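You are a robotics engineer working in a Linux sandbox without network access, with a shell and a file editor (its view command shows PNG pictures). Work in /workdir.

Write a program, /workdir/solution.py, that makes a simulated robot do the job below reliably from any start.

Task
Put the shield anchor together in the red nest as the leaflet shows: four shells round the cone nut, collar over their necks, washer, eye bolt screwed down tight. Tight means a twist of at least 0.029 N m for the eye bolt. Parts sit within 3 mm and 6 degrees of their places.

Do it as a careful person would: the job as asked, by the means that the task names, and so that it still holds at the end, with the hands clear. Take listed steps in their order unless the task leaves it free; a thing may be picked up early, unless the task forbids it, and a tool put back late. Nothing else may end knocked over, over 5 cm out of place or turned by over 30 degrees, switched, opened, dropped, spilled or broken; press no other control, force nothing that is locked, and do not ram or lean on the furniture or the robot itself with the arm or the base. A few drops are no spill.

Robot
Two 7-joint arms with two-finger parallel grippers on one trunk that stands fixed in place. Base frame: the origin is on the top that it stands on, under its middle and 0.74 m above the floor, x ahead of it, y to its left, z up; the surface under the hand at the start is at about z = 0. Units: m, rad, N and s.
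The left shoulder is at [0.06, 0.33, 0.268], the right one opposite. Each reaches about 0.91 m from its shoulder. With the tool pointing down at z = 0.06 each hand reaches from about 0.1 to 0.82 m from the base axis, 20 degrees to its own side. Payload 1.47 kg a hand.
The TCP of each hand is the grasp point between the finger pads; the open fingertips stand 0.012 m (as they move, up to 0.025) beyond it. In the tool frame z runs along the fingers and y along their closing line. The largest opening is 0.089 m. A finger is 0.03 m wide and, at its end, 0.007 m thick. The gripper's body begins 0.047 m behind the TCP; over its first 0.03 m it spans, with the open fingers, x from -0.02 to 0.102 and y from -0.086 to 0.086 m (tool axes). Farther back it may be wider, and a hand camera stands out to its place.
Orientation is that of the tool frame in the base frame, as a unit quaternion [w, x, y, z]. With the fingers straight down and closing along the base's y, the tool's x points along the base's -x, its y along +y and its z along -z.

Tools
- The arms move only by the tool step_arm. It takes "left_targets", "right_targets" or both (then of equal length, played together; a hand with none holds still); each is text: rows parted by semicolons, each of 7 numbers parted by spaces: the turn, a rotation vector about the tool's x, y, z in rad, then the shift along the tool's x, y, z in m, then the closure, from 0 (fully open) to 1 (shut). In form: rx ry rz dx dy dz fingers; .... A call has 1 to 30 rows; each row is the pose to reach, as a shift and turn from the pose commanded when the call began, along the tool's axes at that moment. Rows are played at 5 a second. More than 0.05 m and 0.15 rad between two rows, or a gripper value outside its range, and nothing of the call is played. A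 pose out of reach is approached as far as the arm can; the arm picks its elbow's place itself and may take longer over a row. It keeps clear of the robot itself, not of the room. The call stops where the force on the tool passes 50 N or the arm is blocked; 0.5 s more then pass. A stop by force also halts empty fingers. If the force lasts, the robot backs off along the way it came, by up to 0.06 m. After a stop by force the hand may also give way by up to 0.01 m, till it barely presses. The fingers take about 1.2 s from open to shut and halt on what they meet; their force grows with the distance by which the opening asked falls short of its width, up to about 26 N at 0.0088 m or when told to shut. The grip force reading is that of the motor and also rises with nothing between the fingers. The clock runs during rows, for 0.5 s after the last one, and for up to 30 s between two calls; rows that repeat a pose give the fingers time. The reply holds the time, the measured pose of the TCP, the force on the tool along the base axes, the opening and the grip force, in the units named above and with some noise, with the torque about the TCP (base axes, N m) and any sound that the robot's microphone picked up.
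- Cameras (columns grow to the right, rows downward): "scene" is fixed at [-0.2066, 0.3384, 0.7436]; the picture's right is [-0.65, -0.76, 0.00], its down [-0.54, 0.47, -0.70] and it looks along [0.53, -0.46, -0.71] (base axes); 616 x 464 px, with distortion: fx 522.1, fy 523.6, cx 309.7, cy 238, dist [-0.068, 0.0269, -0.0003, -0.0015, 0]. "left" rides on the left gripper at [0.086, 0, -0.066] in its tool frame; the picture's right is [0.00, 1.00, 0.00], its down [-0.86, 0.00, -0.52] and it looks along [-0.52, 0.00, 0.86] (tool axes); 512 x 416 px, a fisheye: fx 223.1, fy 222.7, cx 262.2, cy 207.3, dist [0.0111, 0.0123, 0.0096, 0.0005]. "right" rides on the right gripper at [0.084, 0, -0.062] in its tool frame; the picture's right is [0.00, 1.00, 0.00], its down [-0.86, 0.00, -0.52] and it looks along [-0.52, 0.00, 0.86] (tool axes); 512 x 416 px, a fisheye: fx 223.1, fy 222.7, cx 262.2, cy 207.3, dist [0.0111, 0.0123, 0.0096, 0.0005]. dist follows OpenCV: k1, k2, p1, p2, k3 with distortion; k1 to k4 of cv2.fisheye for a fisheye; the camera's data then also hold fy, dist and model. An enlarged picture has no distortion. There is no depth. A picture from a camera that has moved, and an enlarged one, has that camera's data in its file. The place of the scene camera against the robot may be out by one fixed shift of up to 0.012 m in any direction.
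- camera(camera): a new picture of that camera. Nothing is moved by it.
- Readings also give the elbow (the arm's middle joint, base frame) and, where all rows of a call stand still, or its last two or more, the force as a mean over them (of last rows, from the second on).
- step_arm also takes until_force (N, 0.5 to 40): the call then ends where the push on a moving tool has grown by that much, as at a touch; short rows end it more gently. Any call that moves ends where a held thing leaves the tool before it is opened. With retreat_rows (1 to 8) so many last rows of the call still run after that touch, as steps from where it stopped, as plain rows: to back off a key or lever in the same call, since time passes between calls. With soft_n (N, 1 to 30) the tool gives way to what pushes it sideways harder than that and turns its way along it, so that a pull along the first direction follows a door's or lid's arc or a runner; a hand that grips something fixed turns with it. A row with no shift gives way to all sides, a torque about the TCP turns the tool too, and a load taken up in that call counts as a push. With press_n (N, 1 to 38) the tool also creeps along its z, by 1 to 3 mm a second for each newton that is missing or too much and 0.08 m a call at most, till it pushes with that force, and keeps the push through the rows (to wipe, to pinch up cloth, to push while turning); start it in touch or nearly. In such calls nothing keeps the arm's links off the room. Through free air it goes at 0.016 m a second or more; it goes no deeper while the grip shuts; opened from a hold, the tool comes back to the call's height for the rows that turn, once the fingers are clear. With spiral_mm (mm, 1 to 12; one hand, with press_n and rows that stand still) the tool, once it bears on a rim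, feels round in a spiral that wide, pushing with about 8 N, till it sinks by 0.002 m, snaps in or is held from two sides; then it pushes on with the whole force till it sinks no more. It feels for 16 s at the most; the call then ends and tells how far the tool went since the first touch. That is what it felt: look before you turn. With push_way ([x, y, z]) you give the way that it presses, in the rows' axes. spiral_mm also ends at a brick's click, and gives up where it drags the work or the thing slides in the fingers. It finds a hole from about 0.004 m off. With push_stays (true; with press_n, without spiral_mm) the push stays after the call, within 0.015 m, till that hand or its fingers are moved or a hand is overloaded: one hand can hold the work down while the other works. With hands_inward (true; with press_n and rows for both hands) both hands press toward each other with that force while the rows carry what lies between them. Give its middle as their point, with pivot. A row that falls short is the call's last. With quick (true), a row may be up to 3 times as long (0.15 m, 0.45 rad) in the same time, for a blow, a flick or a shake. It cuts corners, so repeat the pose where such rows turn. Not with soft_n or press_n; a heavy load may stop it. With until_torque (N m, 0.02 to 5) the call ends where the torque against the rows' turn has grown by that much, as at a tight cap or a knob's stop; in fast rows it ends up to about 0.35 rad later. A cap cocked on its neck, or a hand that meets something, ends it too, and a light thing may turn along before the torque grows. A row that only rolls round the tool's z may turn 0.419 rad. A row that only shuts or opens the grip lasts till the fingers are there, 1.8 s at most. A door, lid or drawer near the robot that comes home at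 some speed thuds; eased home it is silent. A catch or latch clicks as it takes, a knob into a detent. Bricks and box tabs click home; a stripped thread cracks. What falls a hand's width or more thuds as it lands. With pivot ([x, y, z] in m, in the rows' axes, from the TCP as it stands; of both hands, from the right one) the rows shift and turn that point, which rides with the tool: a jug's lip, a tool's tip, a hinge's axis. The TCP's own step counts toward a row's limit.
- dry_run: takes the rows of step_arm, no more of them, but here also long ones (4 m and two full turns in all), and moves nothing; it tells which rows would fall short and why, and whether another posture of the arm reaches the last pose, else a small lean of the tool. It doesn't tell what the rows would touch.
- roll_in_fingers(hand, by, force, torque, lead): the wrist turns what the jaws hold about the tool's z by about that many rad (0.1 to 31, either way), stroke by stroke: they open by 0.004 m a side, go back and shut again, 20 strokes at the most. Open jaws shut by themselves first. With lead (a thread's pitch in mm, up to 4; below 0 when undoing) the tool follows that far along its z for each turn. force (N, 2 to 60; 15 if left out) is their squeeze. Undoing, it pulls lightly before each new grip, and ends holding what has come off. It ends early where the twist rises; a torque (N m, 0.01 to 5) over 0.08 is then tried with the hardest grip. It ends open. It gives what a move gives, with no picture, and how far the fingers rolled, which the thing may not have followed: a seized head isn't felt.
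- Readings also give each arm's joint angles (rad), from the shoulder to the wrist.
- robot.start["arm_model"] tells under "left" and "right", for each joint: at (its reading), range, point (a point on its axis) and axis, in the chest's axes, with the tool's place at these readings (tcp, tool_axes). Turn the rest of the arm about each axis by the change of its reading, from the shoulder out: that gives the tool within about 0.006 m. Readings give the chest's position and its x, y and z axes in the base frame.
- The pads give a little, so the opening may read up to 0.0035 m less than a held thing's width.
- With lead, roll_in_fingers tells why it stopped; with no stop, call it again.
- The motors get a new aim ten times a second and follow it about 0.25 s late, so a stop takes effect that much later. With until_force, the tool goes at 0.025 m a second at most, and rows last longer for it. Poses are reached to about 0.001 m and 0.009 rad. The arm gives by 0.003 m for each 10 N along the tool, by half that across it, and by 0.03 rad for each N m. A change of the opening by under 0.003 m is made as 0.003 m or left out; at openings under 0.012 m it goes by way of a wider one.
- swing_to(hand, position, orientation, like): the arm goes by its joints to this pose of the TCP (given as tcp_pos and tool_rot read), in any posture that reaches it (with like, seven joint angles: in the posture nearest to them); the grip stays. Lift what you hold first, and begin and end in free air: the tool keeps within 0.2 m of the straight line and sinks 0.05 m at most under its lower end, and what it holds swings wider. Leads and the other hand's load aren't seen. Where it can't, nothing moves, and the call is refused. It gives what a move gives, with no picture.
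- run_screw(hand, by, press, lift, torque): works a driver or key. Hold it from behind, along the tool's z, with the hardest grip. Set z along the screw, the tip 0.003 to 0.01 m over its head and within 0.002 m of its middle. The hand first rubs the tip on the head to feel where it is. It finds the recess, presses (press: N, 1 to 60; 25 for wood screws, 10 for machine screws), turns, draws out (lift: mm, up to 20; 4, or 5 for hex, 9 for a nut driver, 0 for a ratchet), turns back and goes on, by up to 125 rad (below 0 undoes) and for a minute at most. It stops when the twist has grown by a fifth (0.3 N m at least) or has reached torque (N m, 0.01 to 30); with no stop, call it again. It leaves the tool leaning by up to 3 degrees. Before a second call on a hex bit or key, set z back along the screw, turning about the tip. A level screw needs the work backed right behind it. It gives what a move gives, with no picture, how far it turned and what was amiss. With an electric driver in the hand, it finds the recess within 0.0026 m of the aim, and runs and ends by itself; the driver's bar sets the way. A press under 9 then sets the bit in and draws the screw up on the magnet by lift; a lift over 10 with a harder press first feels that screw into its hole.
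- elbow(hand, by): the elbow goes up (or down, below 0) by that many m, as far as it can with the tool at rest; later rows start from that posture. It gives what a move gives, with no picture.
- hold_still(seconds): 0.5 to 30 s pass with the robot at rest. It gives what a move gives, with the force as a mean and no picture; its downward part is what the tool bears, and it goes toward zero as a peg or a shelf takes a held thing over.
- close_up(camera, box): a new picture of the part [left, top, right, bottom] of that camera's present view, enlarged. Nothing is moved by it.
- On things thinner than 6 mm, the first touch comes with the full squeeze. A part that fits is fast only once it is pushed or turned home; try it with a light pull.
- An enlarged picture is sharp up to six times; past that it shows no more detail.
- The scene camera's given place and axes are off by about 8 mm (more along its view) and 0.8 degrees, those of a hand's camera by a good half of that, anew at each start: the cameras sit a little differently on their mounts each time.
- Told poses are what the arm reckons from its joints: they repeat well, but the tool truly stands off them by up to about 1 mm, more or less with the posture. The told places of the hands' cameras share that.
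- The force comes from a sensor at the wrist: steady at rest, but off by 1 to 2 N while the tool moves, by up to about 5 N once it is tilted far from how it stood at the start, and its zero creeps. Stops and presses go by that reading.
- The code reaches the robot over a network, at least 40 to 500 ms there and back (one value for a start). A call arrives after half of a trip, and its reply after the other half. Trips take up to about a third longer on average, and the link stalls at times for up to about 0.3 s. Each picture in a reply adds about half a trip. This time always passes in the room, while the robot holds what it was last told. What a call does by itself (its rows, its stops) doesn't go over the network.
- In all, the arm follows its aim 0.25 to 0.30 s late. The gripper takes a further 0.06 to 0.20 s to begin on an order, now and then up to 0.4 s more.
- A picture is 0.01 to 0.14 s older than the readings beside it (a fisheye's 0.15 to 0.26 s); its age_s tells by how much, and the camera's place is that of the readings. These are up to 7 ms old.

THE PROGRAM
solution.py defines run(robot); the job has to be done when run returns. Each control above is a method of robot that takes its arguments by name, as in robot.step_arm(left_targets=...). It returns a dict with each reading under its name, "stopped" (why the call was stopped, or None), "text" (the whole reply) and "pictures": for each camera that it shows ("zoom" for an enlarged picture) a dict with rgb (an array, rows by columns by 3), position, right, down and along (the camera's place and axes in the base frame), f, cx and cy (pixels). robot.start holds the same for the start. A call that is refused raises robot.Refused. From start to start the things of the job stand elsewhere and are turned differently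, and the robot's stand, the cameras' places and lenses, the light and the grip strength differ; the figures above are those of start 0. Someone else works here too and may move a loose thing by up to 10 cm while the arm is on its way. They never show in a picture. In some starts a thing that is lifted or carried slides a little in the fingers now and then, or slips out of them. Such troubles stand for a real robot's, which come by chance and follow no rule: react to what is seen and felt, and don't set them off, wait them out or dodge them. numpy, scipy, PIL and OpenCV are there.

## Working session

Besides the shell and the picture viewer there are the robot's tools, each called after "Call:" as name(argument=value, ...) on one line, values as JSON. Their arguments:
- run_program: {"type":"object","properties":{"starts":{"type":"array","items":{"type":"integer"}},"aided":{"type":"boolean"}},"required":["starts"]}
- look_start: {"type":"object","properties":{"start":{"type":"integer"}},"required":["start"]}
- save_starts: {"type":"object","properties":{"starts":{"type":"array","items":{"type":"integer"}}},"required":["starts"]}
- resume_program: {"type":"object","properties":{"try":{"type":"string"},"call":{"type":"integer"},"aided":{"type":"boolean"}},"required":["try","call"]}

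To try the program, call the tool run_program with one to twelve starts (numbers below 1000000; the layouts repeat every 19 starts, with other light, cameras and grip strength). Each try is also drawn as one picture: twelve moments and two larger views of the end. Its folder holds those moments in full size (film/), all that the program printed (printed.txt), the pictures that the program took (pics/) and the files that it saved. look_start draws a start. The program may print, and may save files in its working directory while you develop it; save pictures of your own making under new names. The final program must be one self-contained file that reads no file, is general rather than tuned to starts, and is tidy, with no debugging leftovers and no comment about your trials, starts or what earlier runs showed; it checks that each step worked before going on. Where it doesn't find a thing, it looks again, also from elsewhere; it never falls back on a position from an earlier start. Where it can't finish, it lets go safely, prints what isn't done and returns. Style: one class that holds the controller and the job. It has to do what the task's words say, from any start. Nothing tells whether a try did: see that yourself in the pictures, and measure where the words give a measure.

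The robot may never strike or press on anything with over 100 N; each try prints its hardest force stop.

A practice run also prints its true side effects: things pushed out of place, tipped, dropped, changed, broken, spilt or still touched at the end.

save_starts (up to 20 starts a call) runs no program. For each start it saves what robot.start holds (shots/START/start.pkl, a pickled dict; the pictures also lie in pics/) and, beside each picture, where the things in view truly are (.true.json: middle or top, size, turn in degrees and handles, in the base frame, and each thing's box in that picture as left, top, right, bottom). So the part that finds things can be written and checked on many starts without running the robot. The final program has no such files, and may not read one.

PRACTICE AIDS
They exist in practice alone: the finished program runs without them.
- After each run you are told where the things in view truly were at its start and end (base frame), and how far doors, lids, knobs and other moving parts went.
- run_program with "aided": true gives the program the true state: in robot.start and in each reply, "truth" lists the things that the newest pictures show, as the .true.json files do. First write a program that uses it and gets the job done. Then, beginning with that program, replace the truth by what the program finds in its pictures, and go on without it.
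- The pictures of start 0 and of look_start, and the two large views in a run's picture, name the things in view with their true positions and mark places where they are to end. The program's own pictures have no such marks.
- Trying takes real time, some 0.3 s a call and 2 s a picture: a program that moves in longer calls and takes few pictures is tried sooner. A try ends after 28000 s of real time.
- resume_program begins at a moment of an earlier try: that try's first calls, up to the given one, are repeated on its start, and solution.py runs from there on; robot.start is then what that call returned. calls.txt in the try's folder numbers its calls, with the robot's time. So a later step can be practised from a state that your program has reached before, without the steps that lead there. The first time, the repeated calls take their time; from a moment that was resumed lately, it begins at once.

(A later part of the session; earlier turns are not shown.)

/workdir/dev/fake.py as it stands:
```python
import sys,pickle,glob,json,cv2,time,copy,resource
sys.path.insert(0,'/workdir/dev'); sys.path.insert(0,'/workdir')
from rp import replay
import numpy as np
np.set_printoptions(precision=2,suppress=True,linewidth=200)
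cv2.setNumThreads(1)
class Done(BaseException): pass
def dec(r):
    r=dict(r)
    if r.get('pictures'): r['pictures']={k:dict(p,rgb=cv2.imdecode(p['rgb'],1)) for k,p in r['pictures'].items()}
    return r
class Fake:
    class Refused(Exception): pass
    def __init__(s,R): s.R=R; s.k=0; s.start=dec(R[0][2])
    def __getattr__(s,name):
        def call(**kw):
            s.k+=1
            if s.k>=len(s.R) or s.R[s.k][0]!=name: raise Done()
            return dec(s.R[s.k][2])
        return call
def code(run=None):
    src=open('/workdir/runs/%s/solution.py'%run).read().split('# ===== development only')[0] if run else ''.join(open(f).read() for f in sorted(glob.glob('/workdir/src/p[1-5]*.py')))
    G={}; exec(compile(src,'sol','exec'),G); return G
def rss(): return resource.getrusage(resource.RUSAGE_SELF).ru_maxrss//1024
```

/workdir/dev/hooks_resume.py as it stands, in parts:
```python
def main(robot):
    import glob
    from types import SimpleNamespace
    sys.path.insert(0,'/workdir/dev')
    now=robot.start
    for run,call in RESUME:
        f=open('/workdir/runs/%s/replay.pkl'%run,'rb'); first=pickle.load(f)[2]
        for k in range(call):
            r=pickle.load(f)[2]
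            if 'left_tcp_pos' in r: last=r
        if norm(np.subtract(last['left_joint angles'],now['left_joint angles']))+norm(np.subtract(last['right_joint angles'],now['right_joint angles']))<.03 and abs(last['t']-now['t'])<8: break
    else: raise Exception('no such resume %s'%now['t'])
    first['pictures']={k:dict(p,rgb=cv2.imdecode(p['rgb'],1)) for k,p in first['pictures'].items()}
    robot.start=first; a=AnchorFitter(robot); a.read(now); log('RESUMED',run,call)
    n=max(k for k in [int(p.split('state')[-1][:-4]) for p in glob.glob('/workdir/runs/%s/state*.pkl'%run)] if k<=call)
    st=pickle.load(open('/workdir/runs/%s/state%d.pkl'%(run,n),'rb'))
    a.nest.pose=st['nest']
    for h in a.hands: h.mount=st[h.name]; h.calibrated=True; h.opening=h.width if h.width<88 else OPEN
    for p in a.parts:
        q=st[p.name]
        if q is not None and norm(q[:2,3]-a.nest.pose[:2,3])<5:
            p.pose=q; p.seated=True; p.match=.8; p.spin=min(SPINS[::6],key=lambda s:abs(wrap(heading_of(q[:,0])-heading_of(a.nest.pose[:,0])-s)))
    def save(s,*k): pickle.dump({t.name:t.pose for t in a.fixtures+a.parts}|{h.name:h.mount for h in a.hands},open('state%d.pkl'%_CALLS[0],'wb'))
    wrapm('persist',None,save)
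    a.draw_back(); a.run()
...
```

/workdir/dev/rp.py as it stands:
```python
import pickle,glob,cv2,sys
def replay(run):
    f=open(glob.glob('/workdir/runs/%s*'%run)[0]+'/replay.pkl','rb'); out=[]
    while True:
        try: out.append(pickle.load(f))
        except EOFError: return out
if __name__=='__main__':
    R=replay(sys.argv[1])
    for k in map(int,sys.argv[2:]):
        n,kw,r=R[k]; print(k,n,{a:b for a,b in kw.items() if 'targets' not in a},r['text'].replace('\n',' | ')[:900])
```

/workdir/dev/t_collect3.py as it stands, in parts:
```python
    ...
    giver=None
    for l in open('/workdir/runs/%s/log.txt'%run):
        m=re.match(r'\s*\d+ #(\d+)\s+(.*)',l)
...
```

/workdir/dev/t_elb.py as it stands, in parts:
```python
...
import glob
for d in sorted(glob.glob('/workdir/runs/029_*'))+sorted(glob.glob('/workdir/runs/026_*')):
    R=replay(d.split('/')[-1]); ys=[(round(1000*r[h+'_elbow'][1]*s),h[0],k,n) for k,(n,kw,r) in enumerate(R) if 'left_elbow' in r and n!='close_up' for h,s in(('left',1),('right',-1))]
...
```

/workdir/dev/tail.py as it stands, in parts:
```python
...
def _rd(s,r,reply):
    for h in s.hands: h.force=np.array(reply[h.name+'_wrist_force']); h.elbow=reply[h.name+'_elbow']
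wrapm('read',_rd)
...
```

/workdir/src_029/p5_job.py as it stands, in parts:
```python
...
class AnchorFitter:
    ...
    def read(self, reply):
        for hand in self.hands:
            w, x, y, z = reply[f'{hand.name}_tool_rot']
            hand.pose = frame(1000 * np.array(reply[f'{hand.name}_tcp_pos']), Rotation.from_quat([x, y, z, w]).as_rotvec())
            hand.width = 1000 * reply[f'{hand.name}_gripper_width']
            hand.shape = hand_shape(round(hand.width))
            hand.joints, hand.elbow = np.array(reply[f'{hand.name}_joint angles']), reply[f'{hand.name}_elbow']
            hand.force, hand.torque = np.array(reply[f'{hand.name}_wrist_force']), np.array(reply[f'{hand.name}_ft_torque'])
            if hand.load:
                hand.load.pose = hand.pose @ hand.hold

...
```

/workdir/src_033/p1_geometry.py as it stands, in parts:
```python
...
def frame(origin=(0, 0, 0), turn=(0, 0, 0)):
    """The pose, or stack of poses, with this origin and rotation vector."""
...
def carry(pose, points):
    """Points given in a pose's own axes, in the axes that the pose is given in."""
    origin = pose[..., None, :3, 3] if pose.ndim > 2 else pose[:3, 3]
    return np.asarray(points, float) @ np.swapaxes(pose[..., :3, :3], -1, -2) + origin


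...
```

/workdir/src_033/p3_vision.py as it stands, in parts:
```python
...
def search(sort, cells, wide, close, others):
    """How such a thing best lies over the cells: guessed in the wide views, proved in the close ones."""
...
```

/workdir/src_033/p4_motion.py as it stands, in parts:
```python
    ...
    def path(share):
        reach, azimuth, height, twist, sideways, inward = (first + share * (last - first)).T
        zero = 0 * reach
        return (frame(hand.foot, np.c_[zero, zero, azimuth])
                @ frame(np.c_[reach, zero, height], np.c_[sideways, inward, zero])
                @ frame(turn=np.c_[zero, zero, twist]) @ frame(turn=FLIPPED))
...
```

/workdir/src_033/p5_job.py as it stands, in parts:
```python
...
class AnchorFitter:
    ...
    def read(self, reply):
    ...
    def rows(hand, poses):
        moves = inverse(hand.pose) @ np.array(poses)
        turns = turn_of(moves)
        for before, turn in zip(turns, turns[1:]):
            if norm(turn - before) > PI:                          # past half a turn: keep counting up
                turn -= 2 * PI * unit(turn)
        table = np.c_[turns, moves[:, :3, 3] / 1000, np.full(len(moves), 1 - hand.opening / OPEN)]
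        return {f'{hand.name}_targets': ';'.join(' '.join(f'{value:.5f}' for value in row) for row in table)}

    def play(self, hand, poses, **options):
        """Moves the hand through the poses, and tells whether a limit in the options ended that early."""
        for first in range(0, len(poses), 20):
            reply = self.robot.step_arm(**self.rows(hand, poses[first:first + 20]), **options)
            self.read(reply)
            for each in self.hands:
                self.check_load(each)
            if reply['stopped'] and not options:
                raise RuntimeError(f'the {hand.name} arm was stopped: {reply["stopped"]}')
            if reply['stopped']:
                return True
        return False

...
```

View /workdir/v/a.png

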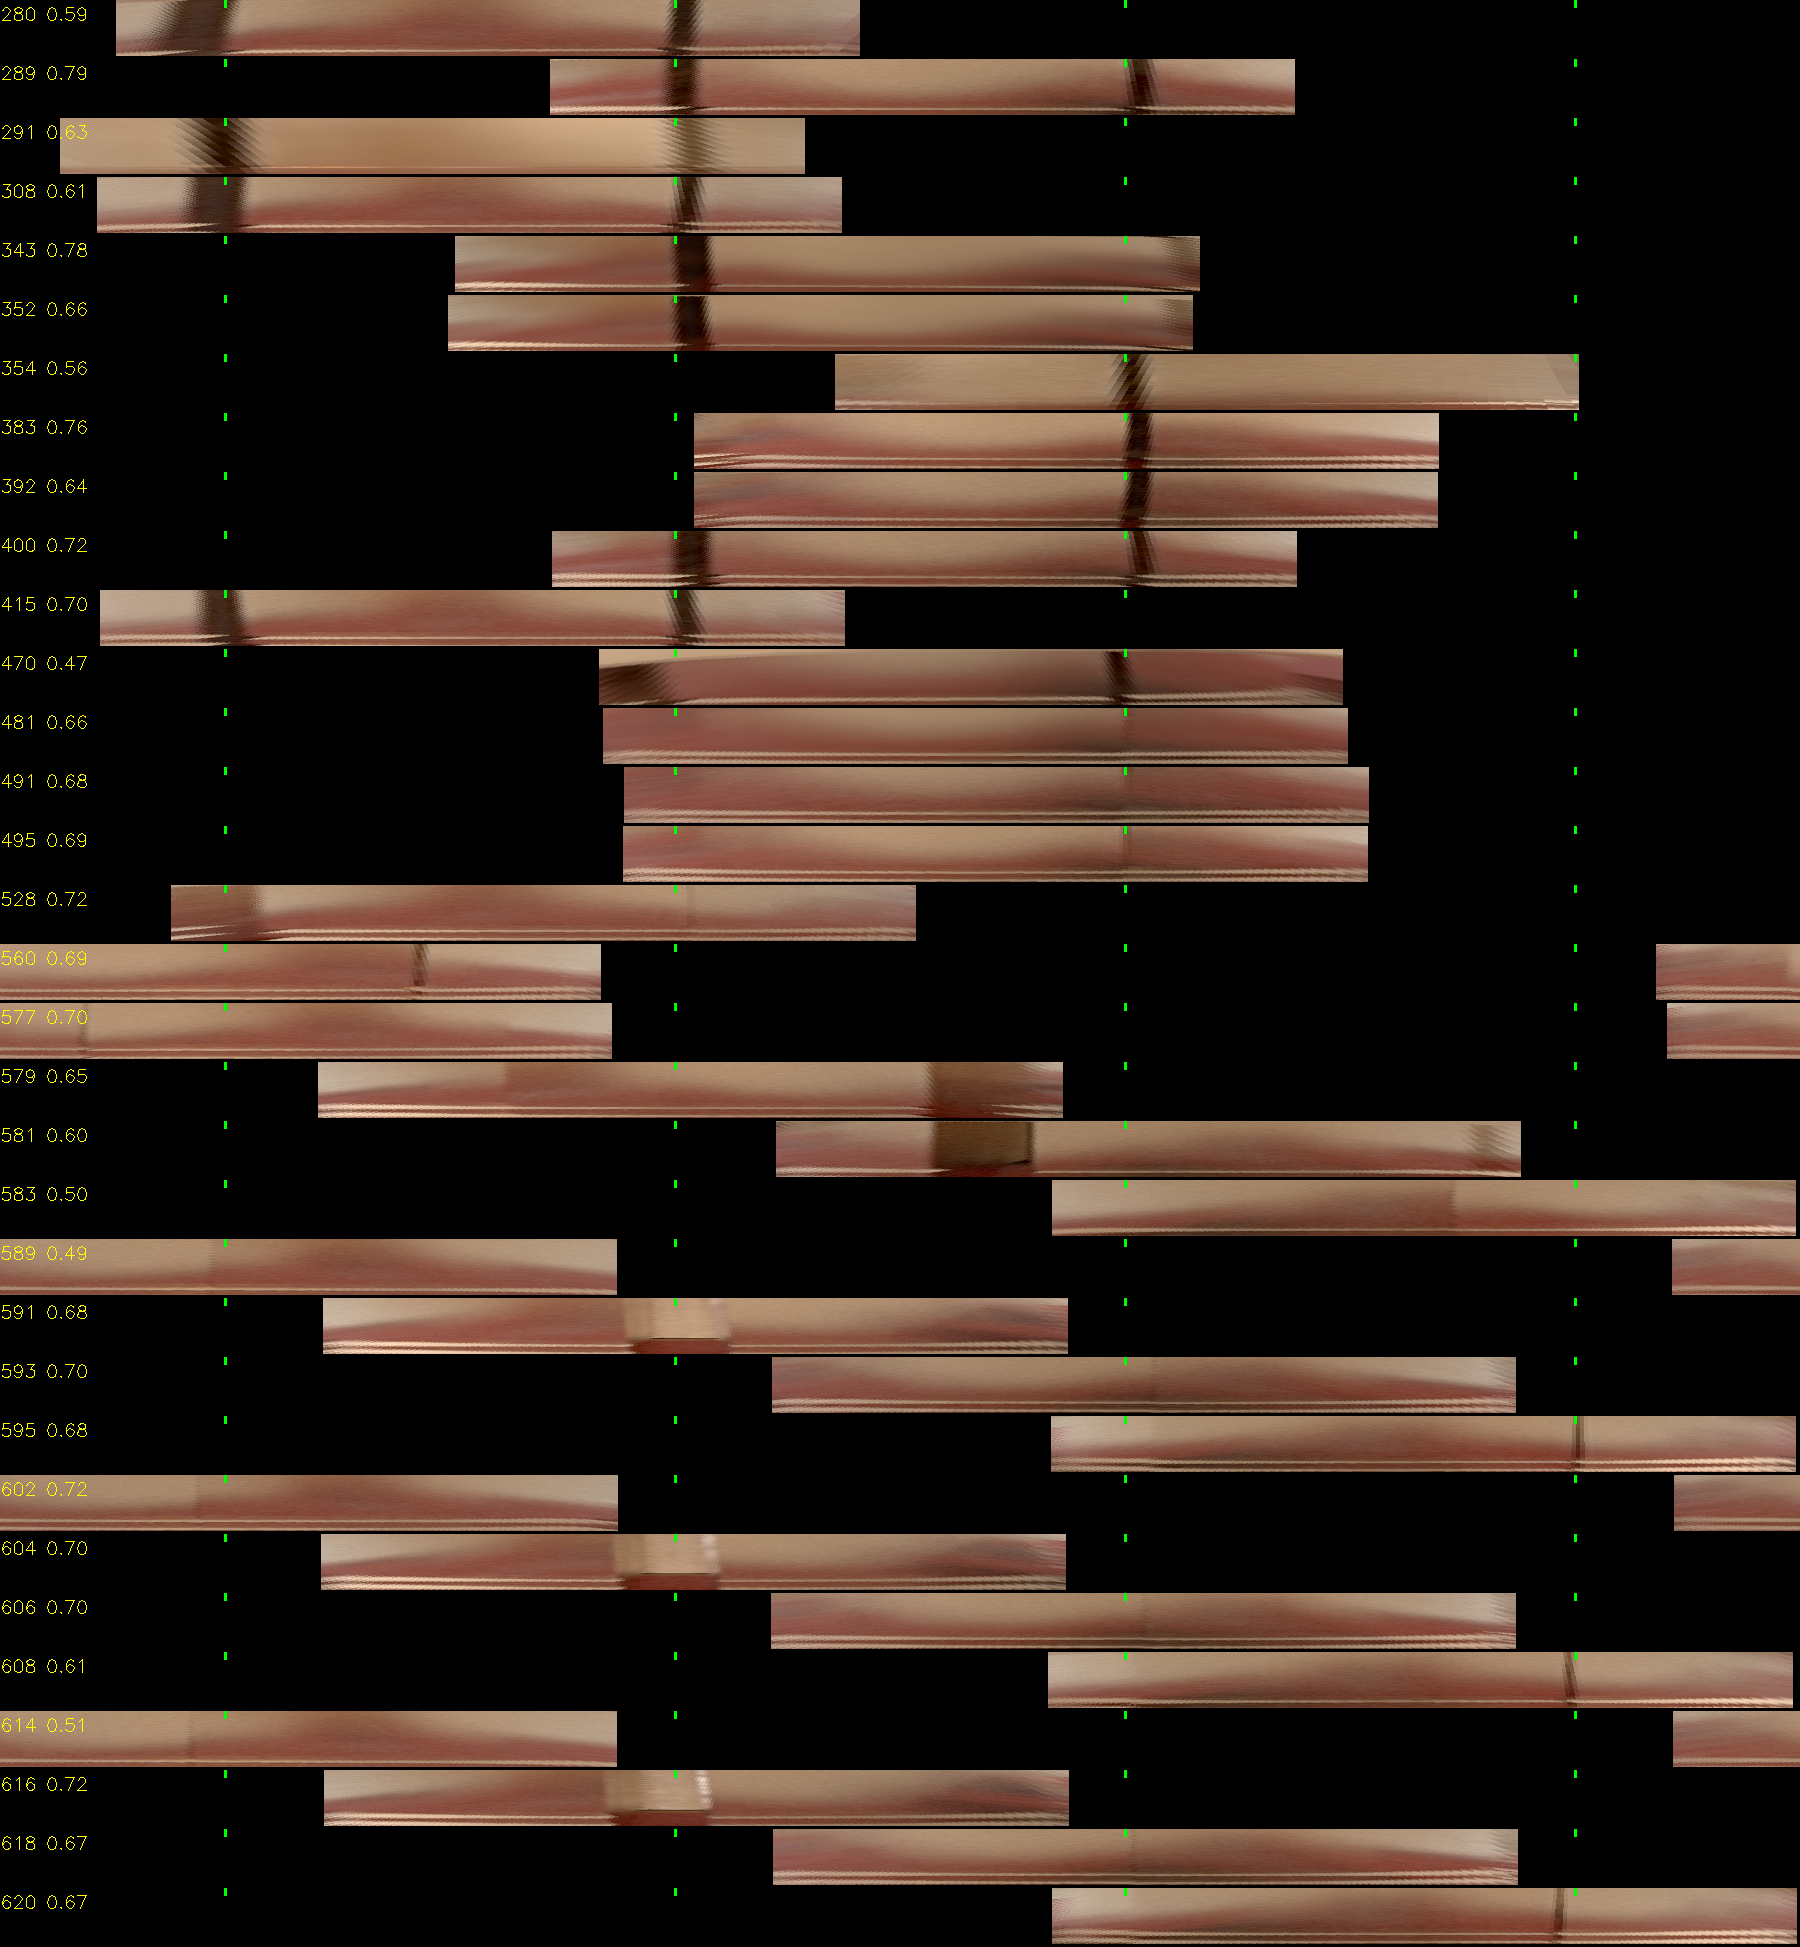

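```bash
cd /workdir && cat > /tmp/ins.py <<'E'
import sys,re; sys.path.insert(0,'/workdir/dev')
from fake import *
G=code(); globals().update({k:v for k,v in G.items() if not k.startswith('__')})
for d in sorted(glob.glob('/workdir/runs/032_*')+glob.glob('/workdir/runs/029_*')):
    L=open(d+'/log.txt').read().split('\n')
    idx=[i for i,l in enumerate(L) if 'sight eye bolt' in l and 'slid' in l]
    if not idx: continue
    i=idx[-1]; print(d[-12:]); 
    for l in L[i:i+9]:
        if 'sight' in l or 'release' in l or 'touched' in l: print('   ',re.sub(r'/0|\[\d+\]$','',l[7:]))
        if 'sight eye bolt' in l and 'slid' not in l: break
    R=replay(d.split('/')[-1]); k=int(re.search(r'#(\d+)',L[i])[1])-sum('REFUSED' in l for l in L[:i])
    for j in range(k+1,k+8):
        n,kw,r=R[j]
        if n!='step_arm': break
        h='left' if 'left_targets' in kw else 'right'
        T=frame(1000*np.array(r[h+'_tcp_pos']),Rotation.from_quat(np.roll(r[h+'_tool_rot'],-1)).as_rotvec())
        print('        ',j,h,kw[h+'_targets'].count(';')+1,'tip',carry(T,(0,0,139)).round(1),'z',np.degrees(T[:2,2]).round(1),'F',r[h+'_wrist_force'],'T',r[h+'_ft_torque'],'w',r[h+'_gripper_width'])
E
python /tmp/ins.py | cut -c1-190 | head -230
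```

```text
029_start100
    491   sight eye bolt [318.5  -0.4 216.5] tilt(-3.2 -0.8 +1) hd16 m0.82/395 nest [314.7  -3.9  -0.1] tilt(0.1 0.0 +1) hd0 m0.76/568 slid [ 2.4  1.3  1.  -0.  -3.1  0.6] 
    496   release left [314.5  -4.5 127.3] tilt(-0.1 -0.2 +1) hd15 m0.82/395 F [0.6 0.8 1.3]
    502   sight eye bolt [314.5  -4.2 127. ] tilt(-0.1 0.2 +1) hd14 m0.84/396 nest [314.8  -4.2  -0.1] tilt(0.2 0.0 +1) hd0 m0.82/661  
         492 left 3 tip [310.4  -6.6 116.6] z [-3.  -0.7] F [0.8, -0.2, -3.4] T [0.04, 0.13, 0.02] w 0.0122
         493 left 2 tip [310.3  -4.6 116.8] z [-3.  -0.7] F [0.6, 0.0, -3.6] T [0.01, 0.1, 0.02] w 0.0122
         494 left 2 tip [310.4  -6.6 116.7] z [-3.  -0.7] F [0.6, -0.1, -3.4] T [0.0, 0.1, 0.01] w 0.0122
         495 left 20 tip [309.4  -6.3  77.5] z [-3.  -0.7] F [0.5, -0.3, -3.4] T [0.05, 0.08, 0.01] w 0.0122
         496 left 17 tip [308.4  -7.2  46.5] z [-2.9 -0.6] F [0.6, 0.8, 1.3] T [0.17, 0.09, 0.01] w 0.0122
         497 left 2 tip [308.2  -6.9  46.5] z [-2.9 -0.7] F [0.5, -0.3, -0.2] T [0.05, 0.09, 0.0] w 0.0202
         498 left 5 tip [310.5  -6.   89.7] z [-2.9 -0.7] F [0.3, -0.5, -0.7] T [0.06, 0.06, 0.0] w 0.0202
029_start102
    491   sight eye bolt [315.3  94.4 218.3] tilt(1.0 -0.1 +1) hd15 m0.72/335 nest [316.3  93.4  -0.3] tilt(0.1 0.1 +1) hd-0 m0.78/556 slid [-0.9 -0.7  0.8  0.2  1.2 -0.2] 
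    496   release right [316.6  93.7 127.5] tilt(0.1 0.1 +1) hd15 m0.72/335 F [-0.4  0.3  1. ]
    502   sight eye bolt [315.9  93.3 127.1] tilt(1.1 0.4 +1) hd15 m0.59/349 nest [315.7  93.4  -0.1] tilt(0.0 0.0 +1) hd0 m0.49/699  
         492 right 3 tip [319.8  96.  116.5] z [0.7 0.2] F [-0.3, 0.3, -3.2] T [-0.06, -0.05, 0.02] w 0.0125
         493 right 2 tip [320.8  94.6 116.6] z [1.2 0. ] F [0.0, 0.5, -3.0] T [-0.09, 0.0, 0.02] w 0.0125
         494 right 2 tip [320.8  95.8 116.6] z [1.2 0. ] F [-0.4, 0.6, -3.3] T [-0.09, -0.04, 0.02] w 0.0125
         495 right 20 tip [319.6  94.7  76.5] z [1.2 0. ] F [-0.1, 0.1, -3.5] T [-0.01, 0.0, 0.02] w 0.0125
         496 right 17 tip [318.7  94.6  46.6] z [1. 0.] F [-0.4, 0.3, 1.0] T [-0.05, 0.14, 0.02] w 0.0125
         497 right 2 tip [318.8  94.5  46.5] z [1.2 0. ] F [0.2, 0.4, 0.3] T [-0.06, 0.03, 0.01] w 0.02
         498 right 5 tip [317.8  94.4  90.3] z [1.2 0.3] F [0.2, 0.3, -0.3] T [-0.02, 0.01, 0.02] w 0.02
029_start103
    534   sight eye bolt [317.4  92.8 217.5] tilt(-0.4 -0.6 +1) hd14 m0.76/352 nest [316.5  94.9  -0.4] tilt(0.0 -0.1 +1) hd0 m0.83/571 slid [-0.6 -1.4  0.3  0.  -0.1 -0.5] 
    539   release right [316.1  94.9 127.3] tilt(-0.2 0.2 +1) hd15 m0.76/352 F [ 0.3 -1.6  2.2]
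    545   sight eye bolt [316.2  94.5 127.4] tilt(0.3 0.1 +1) hd16 m0.79/353 nest [316.3  94.6  -0.3] tilt(0.0 -0.1 +1) hd-0 m0.76/692  
         535 right 3 tip [318.   94.3 116.3] z [-0.4 -0.2] F [0.3, 0.4, -3.2] T [-0.06, 0.01, -0.02] w 0.0124
         536 right 2 tip [318.8  95.4 117.3] z [-0.3 -0.2] F [0.4, -0.1, -3.0] T [0.01, 0.06, -0.02] w 0.0124
         537 right 2 tip [319.5  95.7 116.7] z [-0.   0.1] F [0.3, 0.0, -3.0] T [-0.01, 0.05, -0.03] w 0.0124
         538 right 20 tip [319.2  95.1  76.6] z [ 0.3 -0.2] F [0.0, 0.0, -3.0] T [-0.01, 0.04, -0.02] w 0.0124
         539 right 16 tip [316.4  96.   47. ] z [ 0.  -0.2] F [0.3, -1.6, 2.2] T [-0.17, 0.01, -0.03] w 0.0124
         540 right 2 tip [316.1  96.1  47. ] z [ 0.  -0.1] F [0.2, -0.2, 0.3] T [0.01, 0.03, -0.02] w 0.0201
         541 right 5 tip [315.5  97.1  90.5] z [-0.5  0.1] F [0.3, -0.1, -0.1] T [-0.01, 0.04, -0.03] w 0.0201
029_start107
    369   sight eye bolt [266.8  47.8 216.6] tilt(-3.3 -1.0 +1) hd16 m0.79/375 nest [263.9  46.9   0.2] tilt(0.1 -0.1 +1) hd0 m0.83/635 slid [ 1.5  1.4  0.3  0.2 -3.1  0.2] 
    374   release right [264.2  46.9 128.1] tilt(0.0 0.1 +1) hd15 m0.79/375 F [-0.4 -0.3  0.6]
    380   sight eye bolt [264.2  46.1 126.9] tilt(0.0 -0.2 +1) hd15 m0.82/359 nest [264.   46.8  -0.1] tilt(0.1 -0.1 +1) hd0 m0.82/693  
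         370 right 3 tip [258.4  44.3 117.7] z [-3.1 -0.8] F [-0.5, 0.5, -3.1] T [-0.06, -0.09, 0.01] w 0.0122
         371 right 2 tip [259.2  43.5 117.8] z [-3.1 -1.2] F [-0.6, 0.4, -3.2] T [-0.04, -0.09, 0.01] w 0.0122
         372 right 2 tip [259.2  43.5 117.8] z [-3.1 -1.2] F [-0.3, 0.1, -3.3] T [0.01, -0.06, 0.0] w 0.0122
         373 right 20 tip [258.   43.3  77.8] z [-3.1 -0.9] F [-0.5, 0.2, -3.1] T [-0.01, -0.09, 0.01] w 0.0122
         374 right 17 tip [258.9  43.6  48. ] z [-3.  -1.1] F [-0.4, -0.3, 0.6] T [-0.09, 0.03, 0.01] w 0.0122
         375 right 2 tip [259.   43.8  48.1] z [-2.9 -0.9] F [-0.1, 0.5, 0.1] T [-0.04, -0.02, 0.01] w 0.0202
         376 right 5 tip [262.   45.2  91.1] z [-2.9 -0.9] F [-0.4, 0.4, 0.1] T [-0.03, -0.06, 0.01] w 0.0202
029_start112
    518   sight eye bolt [264.9 147.9 217.1] tilt(-0.5 0.0 +1) hd-165 m0.82/364 nest [264.5 146.7  -0.4] tilt(0.1 -0.1 +1) hd-0 m0.80/606 slid [-0.6 -1.2  0.8  0.3  0.7  0.4] 
    523   release left [264.6 146.4 127.6] tilt(0.2 -0.1 +1) hd-165 m0.82/364 F [-0.2  0.1  3. ]
    529   sight eye bolt [263.9 146.8 126.9] tilt(0.5 -0.0 +1) hd-166 m0.86/351 nest [264.6 146.8  -0.4] tilt(0.1 -0.2 +1) hd-0 m0.74/723  
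         519 left 3 tip [263.6 145.3 115.7] z [-0.6  0. ] F [0.1, -0.6, -3.0] T [0.07, 0.02, 0.01] w 0.0123
         520 left 2 tip [264.6 145.2 116.9] z [-0.6  0. ] F [0.0, -0.5, -3.1] T [0.05, 0.0, 0.01] w 0.0123
         521 left 2 tip [262.9 145.8 116. ] z [-1.   0.2] F [0.4, -0.7, -3.1] T [0.09, 0.06, 0.02] w 0.0123
         522 left 20 tip [262.7 145.7  76.4] z [-1.   0.2] F [0.5, -0.2, -2.8] T [0.01, 0.05, 0.02] w 0.0123
         523 left 16 tip [263.  145.5  46.8] z [-1.   0.2] F [-0.2, 0.1, 3.0] T [0.12, 0.09, 0.02] w 0.0123
         524 left 2 tip [262.9 145.7  46.9] z [-1.   0.2] F [0.2, -0.4, 0.2] T [0.04, 0.05, 0.02] w 0.02
         525 left 5 tip [263.2 145.5  89.5] z [-0.8  0.2] F [0.6, -0.6, 0.4] T [0.07, 0.09, 0.01] w 0.02
029_start113
    1083   sight eye bolt [167.   -4.2 217.5] tilt(0.0 -0.4 +1) hd15 m0.85/357 nest [164.4  -4.9   1.1] tilt(0.1 0.0 +1) hd0 m0.78/564 slid [-0.4  0.2  0.6  0.4 -0.2 -0.4] 
    1088   release left [164.3  -5.4 129.2] tilt(0.2 0.2 +1) hd15 m0.85/357 F [-1.1  0.5  3.4]
    1094   sight eye bolt [164.4  -5.2 127.8] tilt(-0.1 -0.1 +1) hd15 m0.81/363 nest [164.5  -4.9   0.3] tilt(0.1 -0.0 +1) hd0 m0.77/685  
         1084 left 3 tip [164.4  -5.  115.8] z [0.3 0.2] F [-0.2, 0.4, 1.4] T [-0.05, -0.02, 0.02] w 0.0123
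         1085 left 2 tip [165.   -7.8 115.9] z [-0.1 -0.2] F [-0.1, 0.2, 1.1] T [-0.04, -0.02, 0.03] w 0.0123
         1086 left 2 tip [165.3  -7.  116.9] z [ 0.3 -0.5] F [-0.2, 0.2, 1.2] T [-0.02, -0.04, 0.03] w 0.0123
         1087 left 20 tip [165.5  -5.4  77. ] z [ 0.6 -0.1] F [-0.4, 0.3, 1.2] T [-0.05, -0.03, 0.04] w 0.0123
         1088 left 17 tip [163.9  -6.1  46.8] z [ 0.2 -0.4] F [-1.1, 0.5, 3.4] T [0.11, -0.07, 0.03] w 0.0123
         1089 left 2 tip [163.8  -5.7  44.3] z [ 0.2 -0.4] F [-0.1, 0.3, 1.4] T [-0.04, -0.03, 0.03] w 0.0199
         1090 left 5 tip [163.3  -5.6  89.4] z [ 0.2 -0.4] F [-0.3, 0.3, 1.0] T [-0.05, -0.06, 0.02] w 0.0199
029_start114
    1409   sight eye bolt [266.4  -7.4 213.2] tilt(-1.2 -0.5 +1) hd15 m0.75/371 nest [266.2  -5.    0.1] tilt(0.1 0.1 +1) hd-0 m0.79/584 slid [ 0.7 -0.  -4.2 -0.  -1.6 -0.5] 
    1414   release right [266.6  -4.6 127.4] tilt(0.3 0.1 +1) hd15 m0.75/371 F [-0.1 -0.1  1.4]
    1420   sight eye bolt [265.8  -5.  128.3] tilt(0.3 0.3 +1) hd15 m0.79/355 nest [265.7  -5.3   0.2] tilt(0.1 0.1 +1) hd-0 m0.73/724  
         1410 right 3 tip [265.9  -6.3 121.2] z [-1.3 -0.3] F [0.2, 0.4, -3.0] T [-0.05, 0.03, 0.01] w 0.0125
         1411 right 2 tip [265.9  -6.4 121.2] z [-1.3 -0.3] F [0.4, 0.5, -3.2] T [-0.05, 0.07, 0.01] w 0.0125
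         1412 right 2 tip [263.6  -6.7 122.3] z [-2.  -0.6] F [0.4, 0.3, -3.5] T [-0.01, 0.07, 0.0] w 0.0125
         1413 right 20 tip [263.7  -6.3  83.2] z [-1.5 -0.6] F [0.4, 0.4, -3.2] T [-0.04, 0.07, 0.0] w 0.0125
         1414 right 17 tip [263.4  -5.4  51.7] z [-1.9 -0.5] F [-0.1, -0.1, 1.4] T [-0.09, 0.07, 0.0] w 0.0125
         1415 right 2 tip [263.2  -5.7  51.7] z [-1.9 -0.5] F [0.3, 0.4, -0.2] T [-0.04, 0.06, 0.01] w 0.0204
         1416 right 5 tip [264.5  -4.6  94.9] z [-1.7 -0.2] F [0.4, 0.3, -0.1] T [-0.03, 0.08, -0.01] w 0.0204
029_start115
    370   sight eye bolt [315.3  -2.7 216.4] tilt(-0.0 -0.4 +1) hd14 m0.80/365 nest [314.2  -5.7  -0.6] tilt(0.2 -0.0 +1) hd-0 m0.80/589 slid [ 0.7  0.1  0.   0.3  0.1 -0.3] 
    373   release right [314.5  -5.2 127.5] tilt(0.0 0.2 +1) hd15 m0.80/365 F [-0.4 -1.2  4.3]
    379   sight eye bolt [314.1  -6.  127.6] tilt(0.8 0.4 +1) hd15 m0.81/343 nest [314.1  -5.8  -0.2] tilt(0.2 -0.0 +1) hd-0 m0.81/712  
         371 right 3 tip [315.7  -6.  116.7] z [ 0.3 -0.3] F [0.4, -0.1, -2.9] T [0.02, 0.07, 0.01] w 0.0123
         372 right 20 tip [315.2  -6.6  77. ] z [ 0.3 -0.3] F [0.4, 0.2, -2.7] T [-0.03, 0.05, 0.0] w 0.0123
         373 right 16 tip [314.1  -6.1  47.4] z [ 0.2 -0.4] F [-0.4, -1.2, 4.3] T [-0.1, 0.15, 0.0] w 0.0123
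         374 right 2 tip [314.1  -6.   47.3] z [ 0.3 -0.3] F [0.2, 0.0, 0.6] T [0.0, 0.04, 0.0] w 0.02
         375 right 5 tip [313.1  -5.9  90.1] z [-0.1 -0.2] F [0.2, 0.0, 0.1] T [-0.02, 0.02, 0.01] w 0.02
029_start116
    443   sight eye bolt [316.2  43.7 216.8] tilt(-0.8 -0.4 +1) hd14 m0.82/363 nest [315.9  44.3   0.1] tilt(0.1 -0.2 +1) hd-0 m0.74/561 slid [-0.1 -1.2  1.   0.1 -0.7 -0.6] 
    448   release left [316.3  43.5 128.4] tilt(-0.1 -0.2 +1) hd15 m0.82/363 F [-1.   0.9  3.2]
    454   sight eye bolt [315.4  43.7 127.5] tilt(-0.2 -0.1 +1) hd15 m0.80/391 nest [315.8  43.7   0.2] tilt(0.1 -0.2 +1) hd0 m0.77/670  
         444 left 3 tip [314.5  45.6 116.4] z [-0.8 -0.2] F [-0.2, 0.0, -3.6] T [0.0, -0.03, 0.0] w 0.0124
         445 left 2 tip [314.5  45.6 116.5] z [-0.8 -0.2] F [-0.1, 0.0, -3.5] T [0.01, -0.01, 0.01] w 0.0124
         446 left 2 tip [315.5  46.1 116.3] z [-0.8 -0.2] F [-0.1, 0.2, -3.5] T [-0.02, -0.01, 0.0] w 0.0124
         447 left 20 tip [315.2  45.4  76.8] z [-0.8 -0.2] F [-0.1, 0.1, -3.6] T [0.0, -0.02, 0.0] w 0.0124
         448 left 16 tip [315.3  44.6  47.3] z [-0.6 -0.1] F [-1.0, 0.9, 3.2] T [0.09, 0.08, 0.0] w 0.0124
         449 left 2 tip [315.3  44.6  47.2] z [-0.4 -0.2] F [-0.1, 0.1, -0.4] T [-0.01, -0.01, 0.0] w 0.02
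         450 left 5 tip [315.8  45.7  89.4] z [-0.3 -0.2] F [-0.1, 0.2, -0.4] T [-0.01, -0.01, 0.0] w 0.02
029_start117
    367   sight eye bolt [313.3  44.5 217.8] tilt(-0.6 0.0 +1) hd-165 m0.77/374 nest [312.5  46.2   0.1] tilt(0.4 -0.2 +1) hd0 m0.75/554 slid [ 1.4  0.   0.5 -0.1  0.3  0.2] 
    372   release left [312.5  46.1 127.3] tilt(0.2 -0.1 +1) hd-165 m0.77/374 F [1.5 0.  0.8]
    378   sight eye bolt [313.3  45.8 127.4] tilt(-0.2 -0.4 +1) hd-165 m0.82/364 nest [312.6  46.2   0.1] tilt(0.4 -0.3 +1) hd0 m0.77/689  
         368 left 3 tip [314.9  46.1 116.7] z [-0.3 -0.2] F [1.3, 0.1, -2.8] T [0.0, 0.18, -0.01] w 0.0124
         369 left 2 tip [314.9  46.2 116.8] z [-0.3 -0.2] F [1.4, 0.0, -2.7] T [0.02, 0.19, 0.0] w 0.0124
         370 left 2 tip [314.9  46.2 116.8] z [-0.3 -0.2] F [1.3, 0.0, -2.7] T [0.01, 0.18, 0.0] w 0.0124
         371 left 20 tip [315.   46.5  77.2] z [-0.   0.1] F [1.1, -0.3, -2.6] T [0.05, 0.15, 0.0] w 0.0124
         372 left 16 tip [313.2  46.4  46.7] z [-0.5 -0.1] F [1.5, 0.0, 0.8] T [0.1, 0.2, 0.0] w 0.0124
         373 left 2 tip [313.4  45.9  45.7] z [-0.3 -0.2] F [1.3, 0.2, 0.5] T [-0.01, 0.17, 0.0] w 0.02
         374 left 5 tip [313.7  46.5  90.3] z [-0.2 -0.1] F [1.6, -0.6, 0.7] T [0.1, 0.22, 0.0] w 0.02
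032_start119
    454   sight eye bolt [317.2  -5.3 218.4] tilt(-0.7 -0.1 +1) hd16 m0.83 nest [314.5  -4.3   0.5] tilt(-0.1 -0.1 +1) hd0 m0.74 slid [-0.4  0.3  1.8 -0.1 -0.5  0.9] 
    459   release left [314.5  -4.8 128.8] tilt(0.1 -0.2 +1) hd15 m0.83 F [-1.2  1.1  3. ]
    465   sight eye bolt [313.9  -4.4 127.5] tilt(-0.2 -0.2 +1) hd14 m0.78 nest [314.2  -4.3   0.1] tilt(-0.1 -0.1 +1) hd0 m0.79  
         455 left 3 tip [314.9  -5.5 116. ] z [-0.6  0. ] F [0.0, 0.2, -3.4] T [-0.04, -0.01, 0.0] w 0.0124
         456 left 2 tip [316.2  -4.8 116.1] z [-0.6  0. ] F [-0.2, 0.2, -3.6] T [-0.03, -0.03, 0.0] w 0.0124
         457 left 2 tip [314.8  -5.3 116.1] z [-0.3 -0.3] F [0.0, 0.0, -3.6] T [-0.01, 0.0, 0.01] w 0.0124
         458 left 20 tip [315.5  -5.2  76.5] z [-0.3 -0.3] F [0.0, -0.2, -3.4] T [0.02, 0.0, 0.01] w 0.0124
         459 left 16 tip [314.1  -4.7  46.9] z [-0.6  0.2] F [-1.2, 1.1, 3.0] T [0.06, 0.02, 0.01] w 0.0124
         460 left 2 tip [313.9  -4.5  46.9] z [-0.6  0.2] F [-0.2, -0.1, -0.3] T [0.01, -0.02, 0.01] w 0.02
         461 left 5 tip [315.1  -4.4  89. ] z [-0.5  0.1] F [-0.1, 0.2, -0.5] T [-0.04, -0.02, 0.0] w 0.02
032_start120
    779   sight eye bolt [315.8  94.5 217.4] tilt(-0.1 0.2 +1) hd15 m0.74 nest [317.2  95.4  -0.3] tilt(0.2 -0.2 +1) hd-0 m0.78 slid [-0.3 -0.6  1.5 -0.   0.3 -0. ] 
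    784   release right [316.9  95.7 126.9] tilt(-0.1 -0.1 +1) hd14 m0.74 F [-0.9  0.9  2.1]
    790   sight eye bolt [317.3  95.4 126.9] tilt(0.3 -0.0 +1) hd15 m0.80 nest [317.5  95.6  -0.5] tilt(0.2 -0.2 +1) hd-0 m0.80  
         780 right 3 tip [318.   95.7 115.9] z [ 0.4 -0.1] F [-0.9, 1.7, 0.3] T [-0.24, -0.17, -0.01] w 0.0123
         781 right 2 tip [318.3  97.5 115.4] z [-0.1  0.5] F [-0.8, 1.6, 0.2] T [-0.22, -0.16, 0.0] w 0.0123
         782 right 2 tip [318.3  95.6 115.2] z [ 0.4 -0.1] F [-0.8, 1.8, 0.4] T [-0.25, -0.15, 0.0] w 0.0123
         783 right 20 tip [318.5  95.4  75.7] z [ 0.4 -0.1] F [-0.8, 1.7, 0.4] T [-0.23, -0.13, -0.01] w 0.0123
         784 right 16 tip [317.7  96.6  45.3] z [0.4 0.2] F [-0.9, 0.9, 2.1] T [-0.37, -0.11, -0.01] w 0.0123
         785 right 2 tip [317.6  96.2  43.1] z [0.4 0.2] F [-1.1, 1.8, 0.5] T [-0.26, -0.19, 0.0] w 0.0201
         786 right 5 tip [317.3  96.3  88.1] z [0.4 0.2] F [-0.8, 1.4, 0.5] T [-0.22, -0.15, -0.01] w 0.0201
032_start121
    457   sight eye bolt [316.4  95.9 216.5] tilt(-1.0 0.2 +1) hd16 m0.82 nest [315.5  98.    0.1] tilt(0.0 -0.2 +1) hd0 m0.82 slid [-0.6  1.2  0.7 -0.1 -1.1  0.4] 
    462   release right [315.4  98.  127.8] tilt(-0.1 0.1 +1) hd15 m0.82 F [ 1.  -1.5  1.5]
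    468   sight eye bolt [315.5  97.4 127.4] tilt(0.5 -0.1 +1) hd15 m0.84 nest [315.8  98.    0.3] tilt(0.0 -0.2 +1) hd0 m0.82  
         458 right 3 tip [316.5  97.3 117.1] z [-0.9 -0.3] F [0.5, -0.1, -3.5] T [0.03, 0.05, 0.0] w 0.0124
         459 right 2 tip [316.8  98.4 117.1] z [-1.4 -0.1] F [0.2, 0.1, -3.6] T [-0.01, 0.03, 0.0] w 0.0124
         460 right 2 tip [316.3  97.1 117.2] z [-1.4 -0.1] F [0.2, -0.2, -3.7] T [0.04, 0.02, 0.0] w 0.0124
         461 right 20 tip [316.5  96.3  78. ] z [-0.9 -0.3] F [0.4, -0.1, -3.6] T [0.01, 0.04, 0.01] w 0.0124
         462 right 17 tip [314.9  96.6  47.1] z [-1.  -0.2] F [1.0, -1.5, 1.5] T [-0.16, -0.01, 0.01] w 0.0124
         463 right 2 tip [314.6  96.   46.9] z [-1.3 -0.2] F [0.3, 0.1, -0.4] T [-0.02, 0.04, 0.01] w 0.0205
         464 right 5 tip [315.8  96.8  89.3] z [-1. -0.] F [0.2, 0.1, -0.6] T [-0.01, 0.03, 0.0] w 0.0205
032_start130
    504   sight eye bolt [219.7  96.4 214.6] tilt(-1.8 -0.6 +1) hd16 m0.72 nest [216.3  96.1  -1.3] tilt(0.0 -0.2 +1) hd-0 m0.82 slid [ 0.   0.7  0.1  0.  -1.5  0.5] 
    509   touched; to go [ 0.3 -0.  -3.2] tcp z 186.2
    509   release right [216.4  96.2 127.4] tilt(-0.4 -0.1 +1) hd15 m0.72 F [-0.4 -0.5 -1.8]
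    515   sight eye bolt [216.5  95.5 126.2] tilt(0.5 0.2 +1) hd15 m0.80 nest [216.1  95.5  -1.4] tilt(0.0 -0.1 +1) hd-0 m0.78  
         505 right 3 tip [217.3  94.1 116.1] z [-1.4 -0.6] F [-0.5, -0.1, -3.2] T [0.01, -0.1, 0.01] w 0.0125
         506 right 2 tip [217.3  95.6 116.2] z [-1.4 -0.6] F [0.0, 0.0, -3.2] T [0.0, -0.04, 0.02] w 0.0125
         507 right 2 tip [216.7  95.  116.4] z [-1.7 -0.2] F [-0.4, 0.1, -3.3] T [-0.01, -0.09, 0.0] w 0.0125
         508 right 20 tip [215.1  95.1  76.9] z [-1.8 -0.3] F [-0.5, 0.2, -3.3] T [-0.03, -0.1, 0.02] w 0.0125
         509 right 17 tip [215.   95.   47.2] z [-1.1 -0.4] F [-0.4, -0.5, -1.8] T [-0.02, -0.01, 0.01] w 0.0125
         510 right 2 tip [215.2  95.3  47.4] z [-1.1 -0.4] F [-0.4, -0.3, 0.1] T [0.03, -0.07, 0.02] w 0.0205
         511 right 5 tip [216.   95.6  91.9] z [-1.1 -0.4] F [-0.3, 0.1, -0.3] T [-0.02, -0.05, 0.01] w 0.0205
032_start131
    421   sight eye bolt [268.3 142.7 216.4] tilt(-1.7 -0.4 +1) hd-165 m0.77 nest [264.2 144.5  -0.3] tilt(0.2 -0.1 +1) hd0 m0.78 slid [0.1 1.2 0.9 0.1 1.3 0.2] 
    426   release left [265.1 144.2 128. ] tilt(0.1 -0.1 +1) hd-165 m0.77 F [-1.5  1.   3.8]
    432   sight eye bolt [263.9 144.  126.9] tilt(0.5 0.0 +1) hd-165 m0.78 nest [264.1 144.4  -0.4] tilt(0.2 -0.1 +1) hd0 m0.75  
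         422 left 3 tip [264.  145.7 116.5] z [-1.2 -0.3] F [-0.3, 0.0, -3.0] T [-0.01, -0.05, 0.01] w 0.0123
         423 left 2 tip [265.  145.5 116.4] z [-1.2 -0.3] F [-0.5, 0.2, -3.3] T [-0.03, -0.07, 0.02] w 0.0123
         424 left 2 tip [265.  145.5 116.4] z [-1.2 -0.3] F [-0.5, 0.3, -3.3] T [-0.05, -0.07, 0.01] w 0.0123
         425 left 20 tip [261.7 145.4  77.5] z [-1.3 -0.3] F [-0.4, 0.4, -3.3] T [-0.06, -0.06, 0.02] w 0.0123
         426 left 17 tip [263.  145.1  47.1] z [-1.4 -0.2] F [-1.5, 1.0, 3.8] T [0.04, 0.11, 0.02] w 0.0123
         427 left 2 tip [262.7 145.   47. ] z [-1.3 -0.3] F [-0.1, 0.7, 0.1] T [-0.1, -0.01, 0.03] w 0.0199
         428 left 5 tip [263.7 145.6  89.8] z [-1.2 -0.3] F [-0.5, 0.0, -0.1] T [-0.01, -0.07, 0.02] w 0.0199
032_start133
    455   sight eye bolt [267.4  -5.  217.5] tilt(-0.0 0.4 +1) hd15 m0.77 nest [265.4  -5.2   0.2] tilt(0.1 -0.1 +1) hd0 m0.53 slid [ 0.2 -0.6  0.7 -0.1  0.2  0. ] 
    460   release right [265.4  -4.3 127.2] tilt(0.3 0.1 +1) hd16 m0.77 F [ 0.5 -0.6  0.4]
    466   sight eye bolt [266.9  -5.1 127.5] tilt(0.2 0.3 +1) hd15 m0.83 nest [267.2  -5.2   0.1] tilt(0.0 -0.1 +1) hd-0 m0.76  
         456 right 3 tip [268.6  -3.7 116.8] z [0.4 0.2] F [-0.2, 0.1, -3.3] T [0.0, -0.02, -0.01] w 0.0123
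         457 right 2 tip [266.6  -3.5 116.6] z [-0.3  0.2] F [-0.3, 0.0, -3.3] T [0.0, -0.04, 0.0] w 0.0123
         458 right 2 tip [267.9  -3.6 117.3] z [0.4 0.2] F [-0.2, 0.1, -3.3] T [-0.02, -0.02, -0.02] w 0.0123
         459 right 20 tip [266.8  -4.5  78. ] z [0.4 0.2] F [-0.2, 0.2, -3.0] T [-0.03, -0.03, -0.02] w 0.0123
         460 right 17 tip [264.9  -3.7  46.4] z [-0.1  0.1] F [0.5, -0.6, 0.4] T [-0.06, -0.11, -0.02] w 0.0123
         461 right 2 tip [264.7  -4.1  45. ] z [-0.1  0.1] F [-0.4, 0.0, 0.1] T [0.01, -0.05, -0.02] w 0.02
         462 right 5 tip [264.5  -4.5  89.8] z [-0.   0.1] F [-0.1, 0.0, -0.1] T [0.0, -0.02, -0.01] w 0.02
032_start134
    422   sight eye bolt [314.1  -3.6 216.5] tilt(-1.9 -0.7 +1) hd15 m0.74 nest [313.6  -4.7  -0.3] tilt(0.2 0.0 +1) hd-0 m0.79 slid [-0.2  1.   0.6 -0.1 -1.7 -0. ] 
    427   release right [313.6  -4.5 127.1] tilt(0.1 0.1 +1) hd15 m0.74 F [-0.3  0.1 -1.1]
    433   sight eye bolt [313.7  -4.7 127.6] tilt(0.7 0.4 +1) hd15 m0.78 nest [313.5  -4.5  -0.3] tilt(0.2 0.0 +1) hd-0 m0.79  
         423 right 3 tip [311.8  -6.6 116.7] z [-1.8 -0.5] F [0.1, 0.1, -3.4] T [0.01, 0.0, 0.03] w 0.0124
         424 right 2 tip [312.6  -5.9 116.8] z [-1.8 -0.5] F [0.0, 0.3, -3.5] T [-0.02, -0.02, 0.02] w 0.0124
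         425 right 2 tip [312.6  -7.6 116.5] z [-1.8 -0.5] F [0.2, 0.1, -3.5] T [0.01, 0.02, 0.03] w 0.0124
         426 right 20 tip [313.3  -5.9  75.9] z [-1.4 -0.1] F [0.2, 0.1, -3.4] T [-0.01, 0.03, 0.03] w 0.0124
         427 right 16 tip [311.6  -6.   46.5] z [-1.8 -0.5] F [-0.3, 0.1, -1.1] T [0.0, 0.01, 0.04] w 0.0124
         428 right 2 tip [311.4  -6.1  45.6] z [-1.8 -0.5] F [0.0, 0.1, 0.1] T [0.01, -0.01, 0.04] w 0.02
         429 right 5 tip [312.3  -5.7  90.2] z [-1.7 -0.5] F [0.0, 0.3, -0.5] T [-0.03, -0.01, 0.03] w 0.02
032_start135
    418   sight eye bolt [318.3  47.2 210.5] tilt(0.2 0.2 +1) hd15 m0.80 nest [316.1  46.3  -0.3] tilt(0.1 0.0 +1) hd0 m0.76 slid [ 1.2  1.  -4.4 -0.   0.2 -0.1] 
    423   release left [316.2  45.5 127.4] tilt(0.2 -0.0 +1) hd15 m0.80 F [-1.5  0.8  0.2]
    429   sight eye bolt [315.7  46.5 127.5] tilt(-0.4 -0.0 +1) hd15 m0.83 nest [315.9  46.5  -0.1] tilt(0.0 -0.0 +1) hd0 m0.83  
         419 left 2 tip [317.6  47.  120.9] z [0.2 0.4] F [-1.2, -0.9, -3.9] T [0.13, -0.19, 0.02] w 0.0124
         420 left 2 tip [316.8  44.7 122. ] z [ 0.  -0.1] F [-1.3, -0.7, -4.3] T [0.11, -0.21, 0.02] w 0.0124
         421 left 2 tip [317.4  46.  121.9] z [0.7 0.2] F [-0.9, -0.5, -4.1] T [0.07, -0.16, 0.01] w 0.0124
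         422 left 20 tip [316.7  46.2  82.1] z [0.6 0.2] F [-1.0, -0.7, -4.0] T [0.09, -0.15, 0.02] w 0.0124
         423 left 17 tip [315.3  44.4  51.8] z [-0.   0.1] F [-1.5, 0.8, 0.2] T [0.19, -0.24, 0.02] w 0.0124
         424 left 2 tip [315.1  44.5  51.7] z [-0.  0.] F [-1.2, -0.2, -1.0] T [0.02, -0.18, 0.02] w 0.0204
         425 left 5 tip [314.9  44.4  94.7] z [ 0.1 -0.1] F [-1.3, 0.0, -0.7] T [-0.01, -0.2, 0.02] w 0.0204
032_start136
    676   sight eye bolt [317.1  45.1 217.8] tilt(0.8 -0.2 +1) hd-165 m0.83 nest [317.3  44.6  -0.3] tilt(-0.0 -0.1 +1) hd0 m0.78 slid [-0.2 -0.   1.3 -0.3 -0.3  0.2] 
    681   touched; to go [-0.4  0.3 -2.7] tcp z 185.6
    681   release left [317.3  44.4 127.9] tilt(0.3 -0.1 +1) hd-165 m0.83 F [ 0.1 -0.2 -3.4]
    687   sight eye bolt [316.7  44.9 127.2] tilt(-0.3 0.1 +1) hd-165 m0.84 nest [317.1  44.8  -0.3] tilt(-0.1 -0.1 +1) hd0 m0.80  
         677 left 3 tip [319.2  45.8 116.2] z [ 0.6 -0.2] F [0.0, -0.3, -4.1] T [0.05, -0.02, -0.02] w 0.0125
         678 left 2 tip [319.2  44.2 116.1] z [ 0.6 -0.2] F [0.0, 0.2, -4.1] T [-0.04, 0.0, -0.01] w 0.0125
         679 left 2 tip [317.2  45.5 115.6] z [-0.2 -0.3] F [0.1, 0.0, -3.9] T [-0.01, 0.0, -0.02] w 0.0125
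         680 left 20 tip [318.7  45.3  75.6] z [ 0.6 -0. ] F [0.3, -0.2, -4.4] T [0.02, 0.04, -0.01] w 0.0125
         681 left 16 tip [317.1  44.2  46.6] z [ 0.  -0.1] F [0.1, -0.2, -3.4] T [0.0, 0.01, -0.02] w 0.0125
         682 left 2 tip [317.   44.1  46.6] z [-0.1 -0.2] F [-0.1, 0.2, -0.7] T [-0.03, -0.02, -0.01] w 0.02
         683 left 5 tip [316.3  44.5  91.9] z [ 0.  -0.2] F [0.1, 0.0, -0.8] T [-0.01, 0.01, -0.03] w 0.02
032_start137
    417   sight eye bolt [316.7  -5.3 216.8] tilt(-0.8 -0.5 +1) hd-165 m0.74 nest [313.6  -5.5   0.1] tilt(0.2 -0.0 +1) hd0 m0.80 slid [-0.1  0.5  0.7 -0.   1.1  0.3] 
    422   release left [314.2  -5.7 127.9] tilt(0.1 0.1 +1) hd-165 m0.74 F [-0.2  1.1  1.7]
    428   sight eye bolt [313.3  -5.3 127.6] tilt(-0.4 -0.1 +1) hd-166 m0.81 nest [313.1  -5.3   0.2] tilt(0.2 -0.0 +1) hd0 m0.83  
         418 left 3 tip [314.4  -4.9 117.3] z [-0.6 -0.4] F [0.0, 0.4, -3.6] T [-0.05, -0.01, -0.04] w 0.0123
         419 left 2 tip [313.7  -4.5 117.2] z [-1.  -0.2] F [0.0, 0.4, -3.9] T [-0.05, -0.01, -0.03] w 0.0123
         420 left 2 tip [313.4  -4.5 117. ] z [-1.1 -0.3] F [-0.1, 0.0, -3.7] T [0.01, -0.03, -0.04] w 0.0123
         421 left 20 tip [312.3  -4.4  77.4] z [-1.1 -0.3] F [0.3, 0.5, -3.7] T [-0.07, 0.03, -0.05] w 0.0123
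         422 left 17 tip [312.4  -5.8  47.2] z [-1.1 -0.4] F [-0.2, 1.1, 1.7] T [0.13, -0.02, -0.05] w 0.0123
         423 left 2 tip [312.1  -5.9  47.1] z [-1.1 -0.5] F [0.2, 0.3, -0.5] T [-0.03, 0.02, -0.05] w 0.0204
         424 left 5 tip [312.8  -5.6  89.9] z [-1.  -0.5] F [0.3, 1.0, -0.9] T [-0.13, 0.03, -0.05] w 0.0204
```

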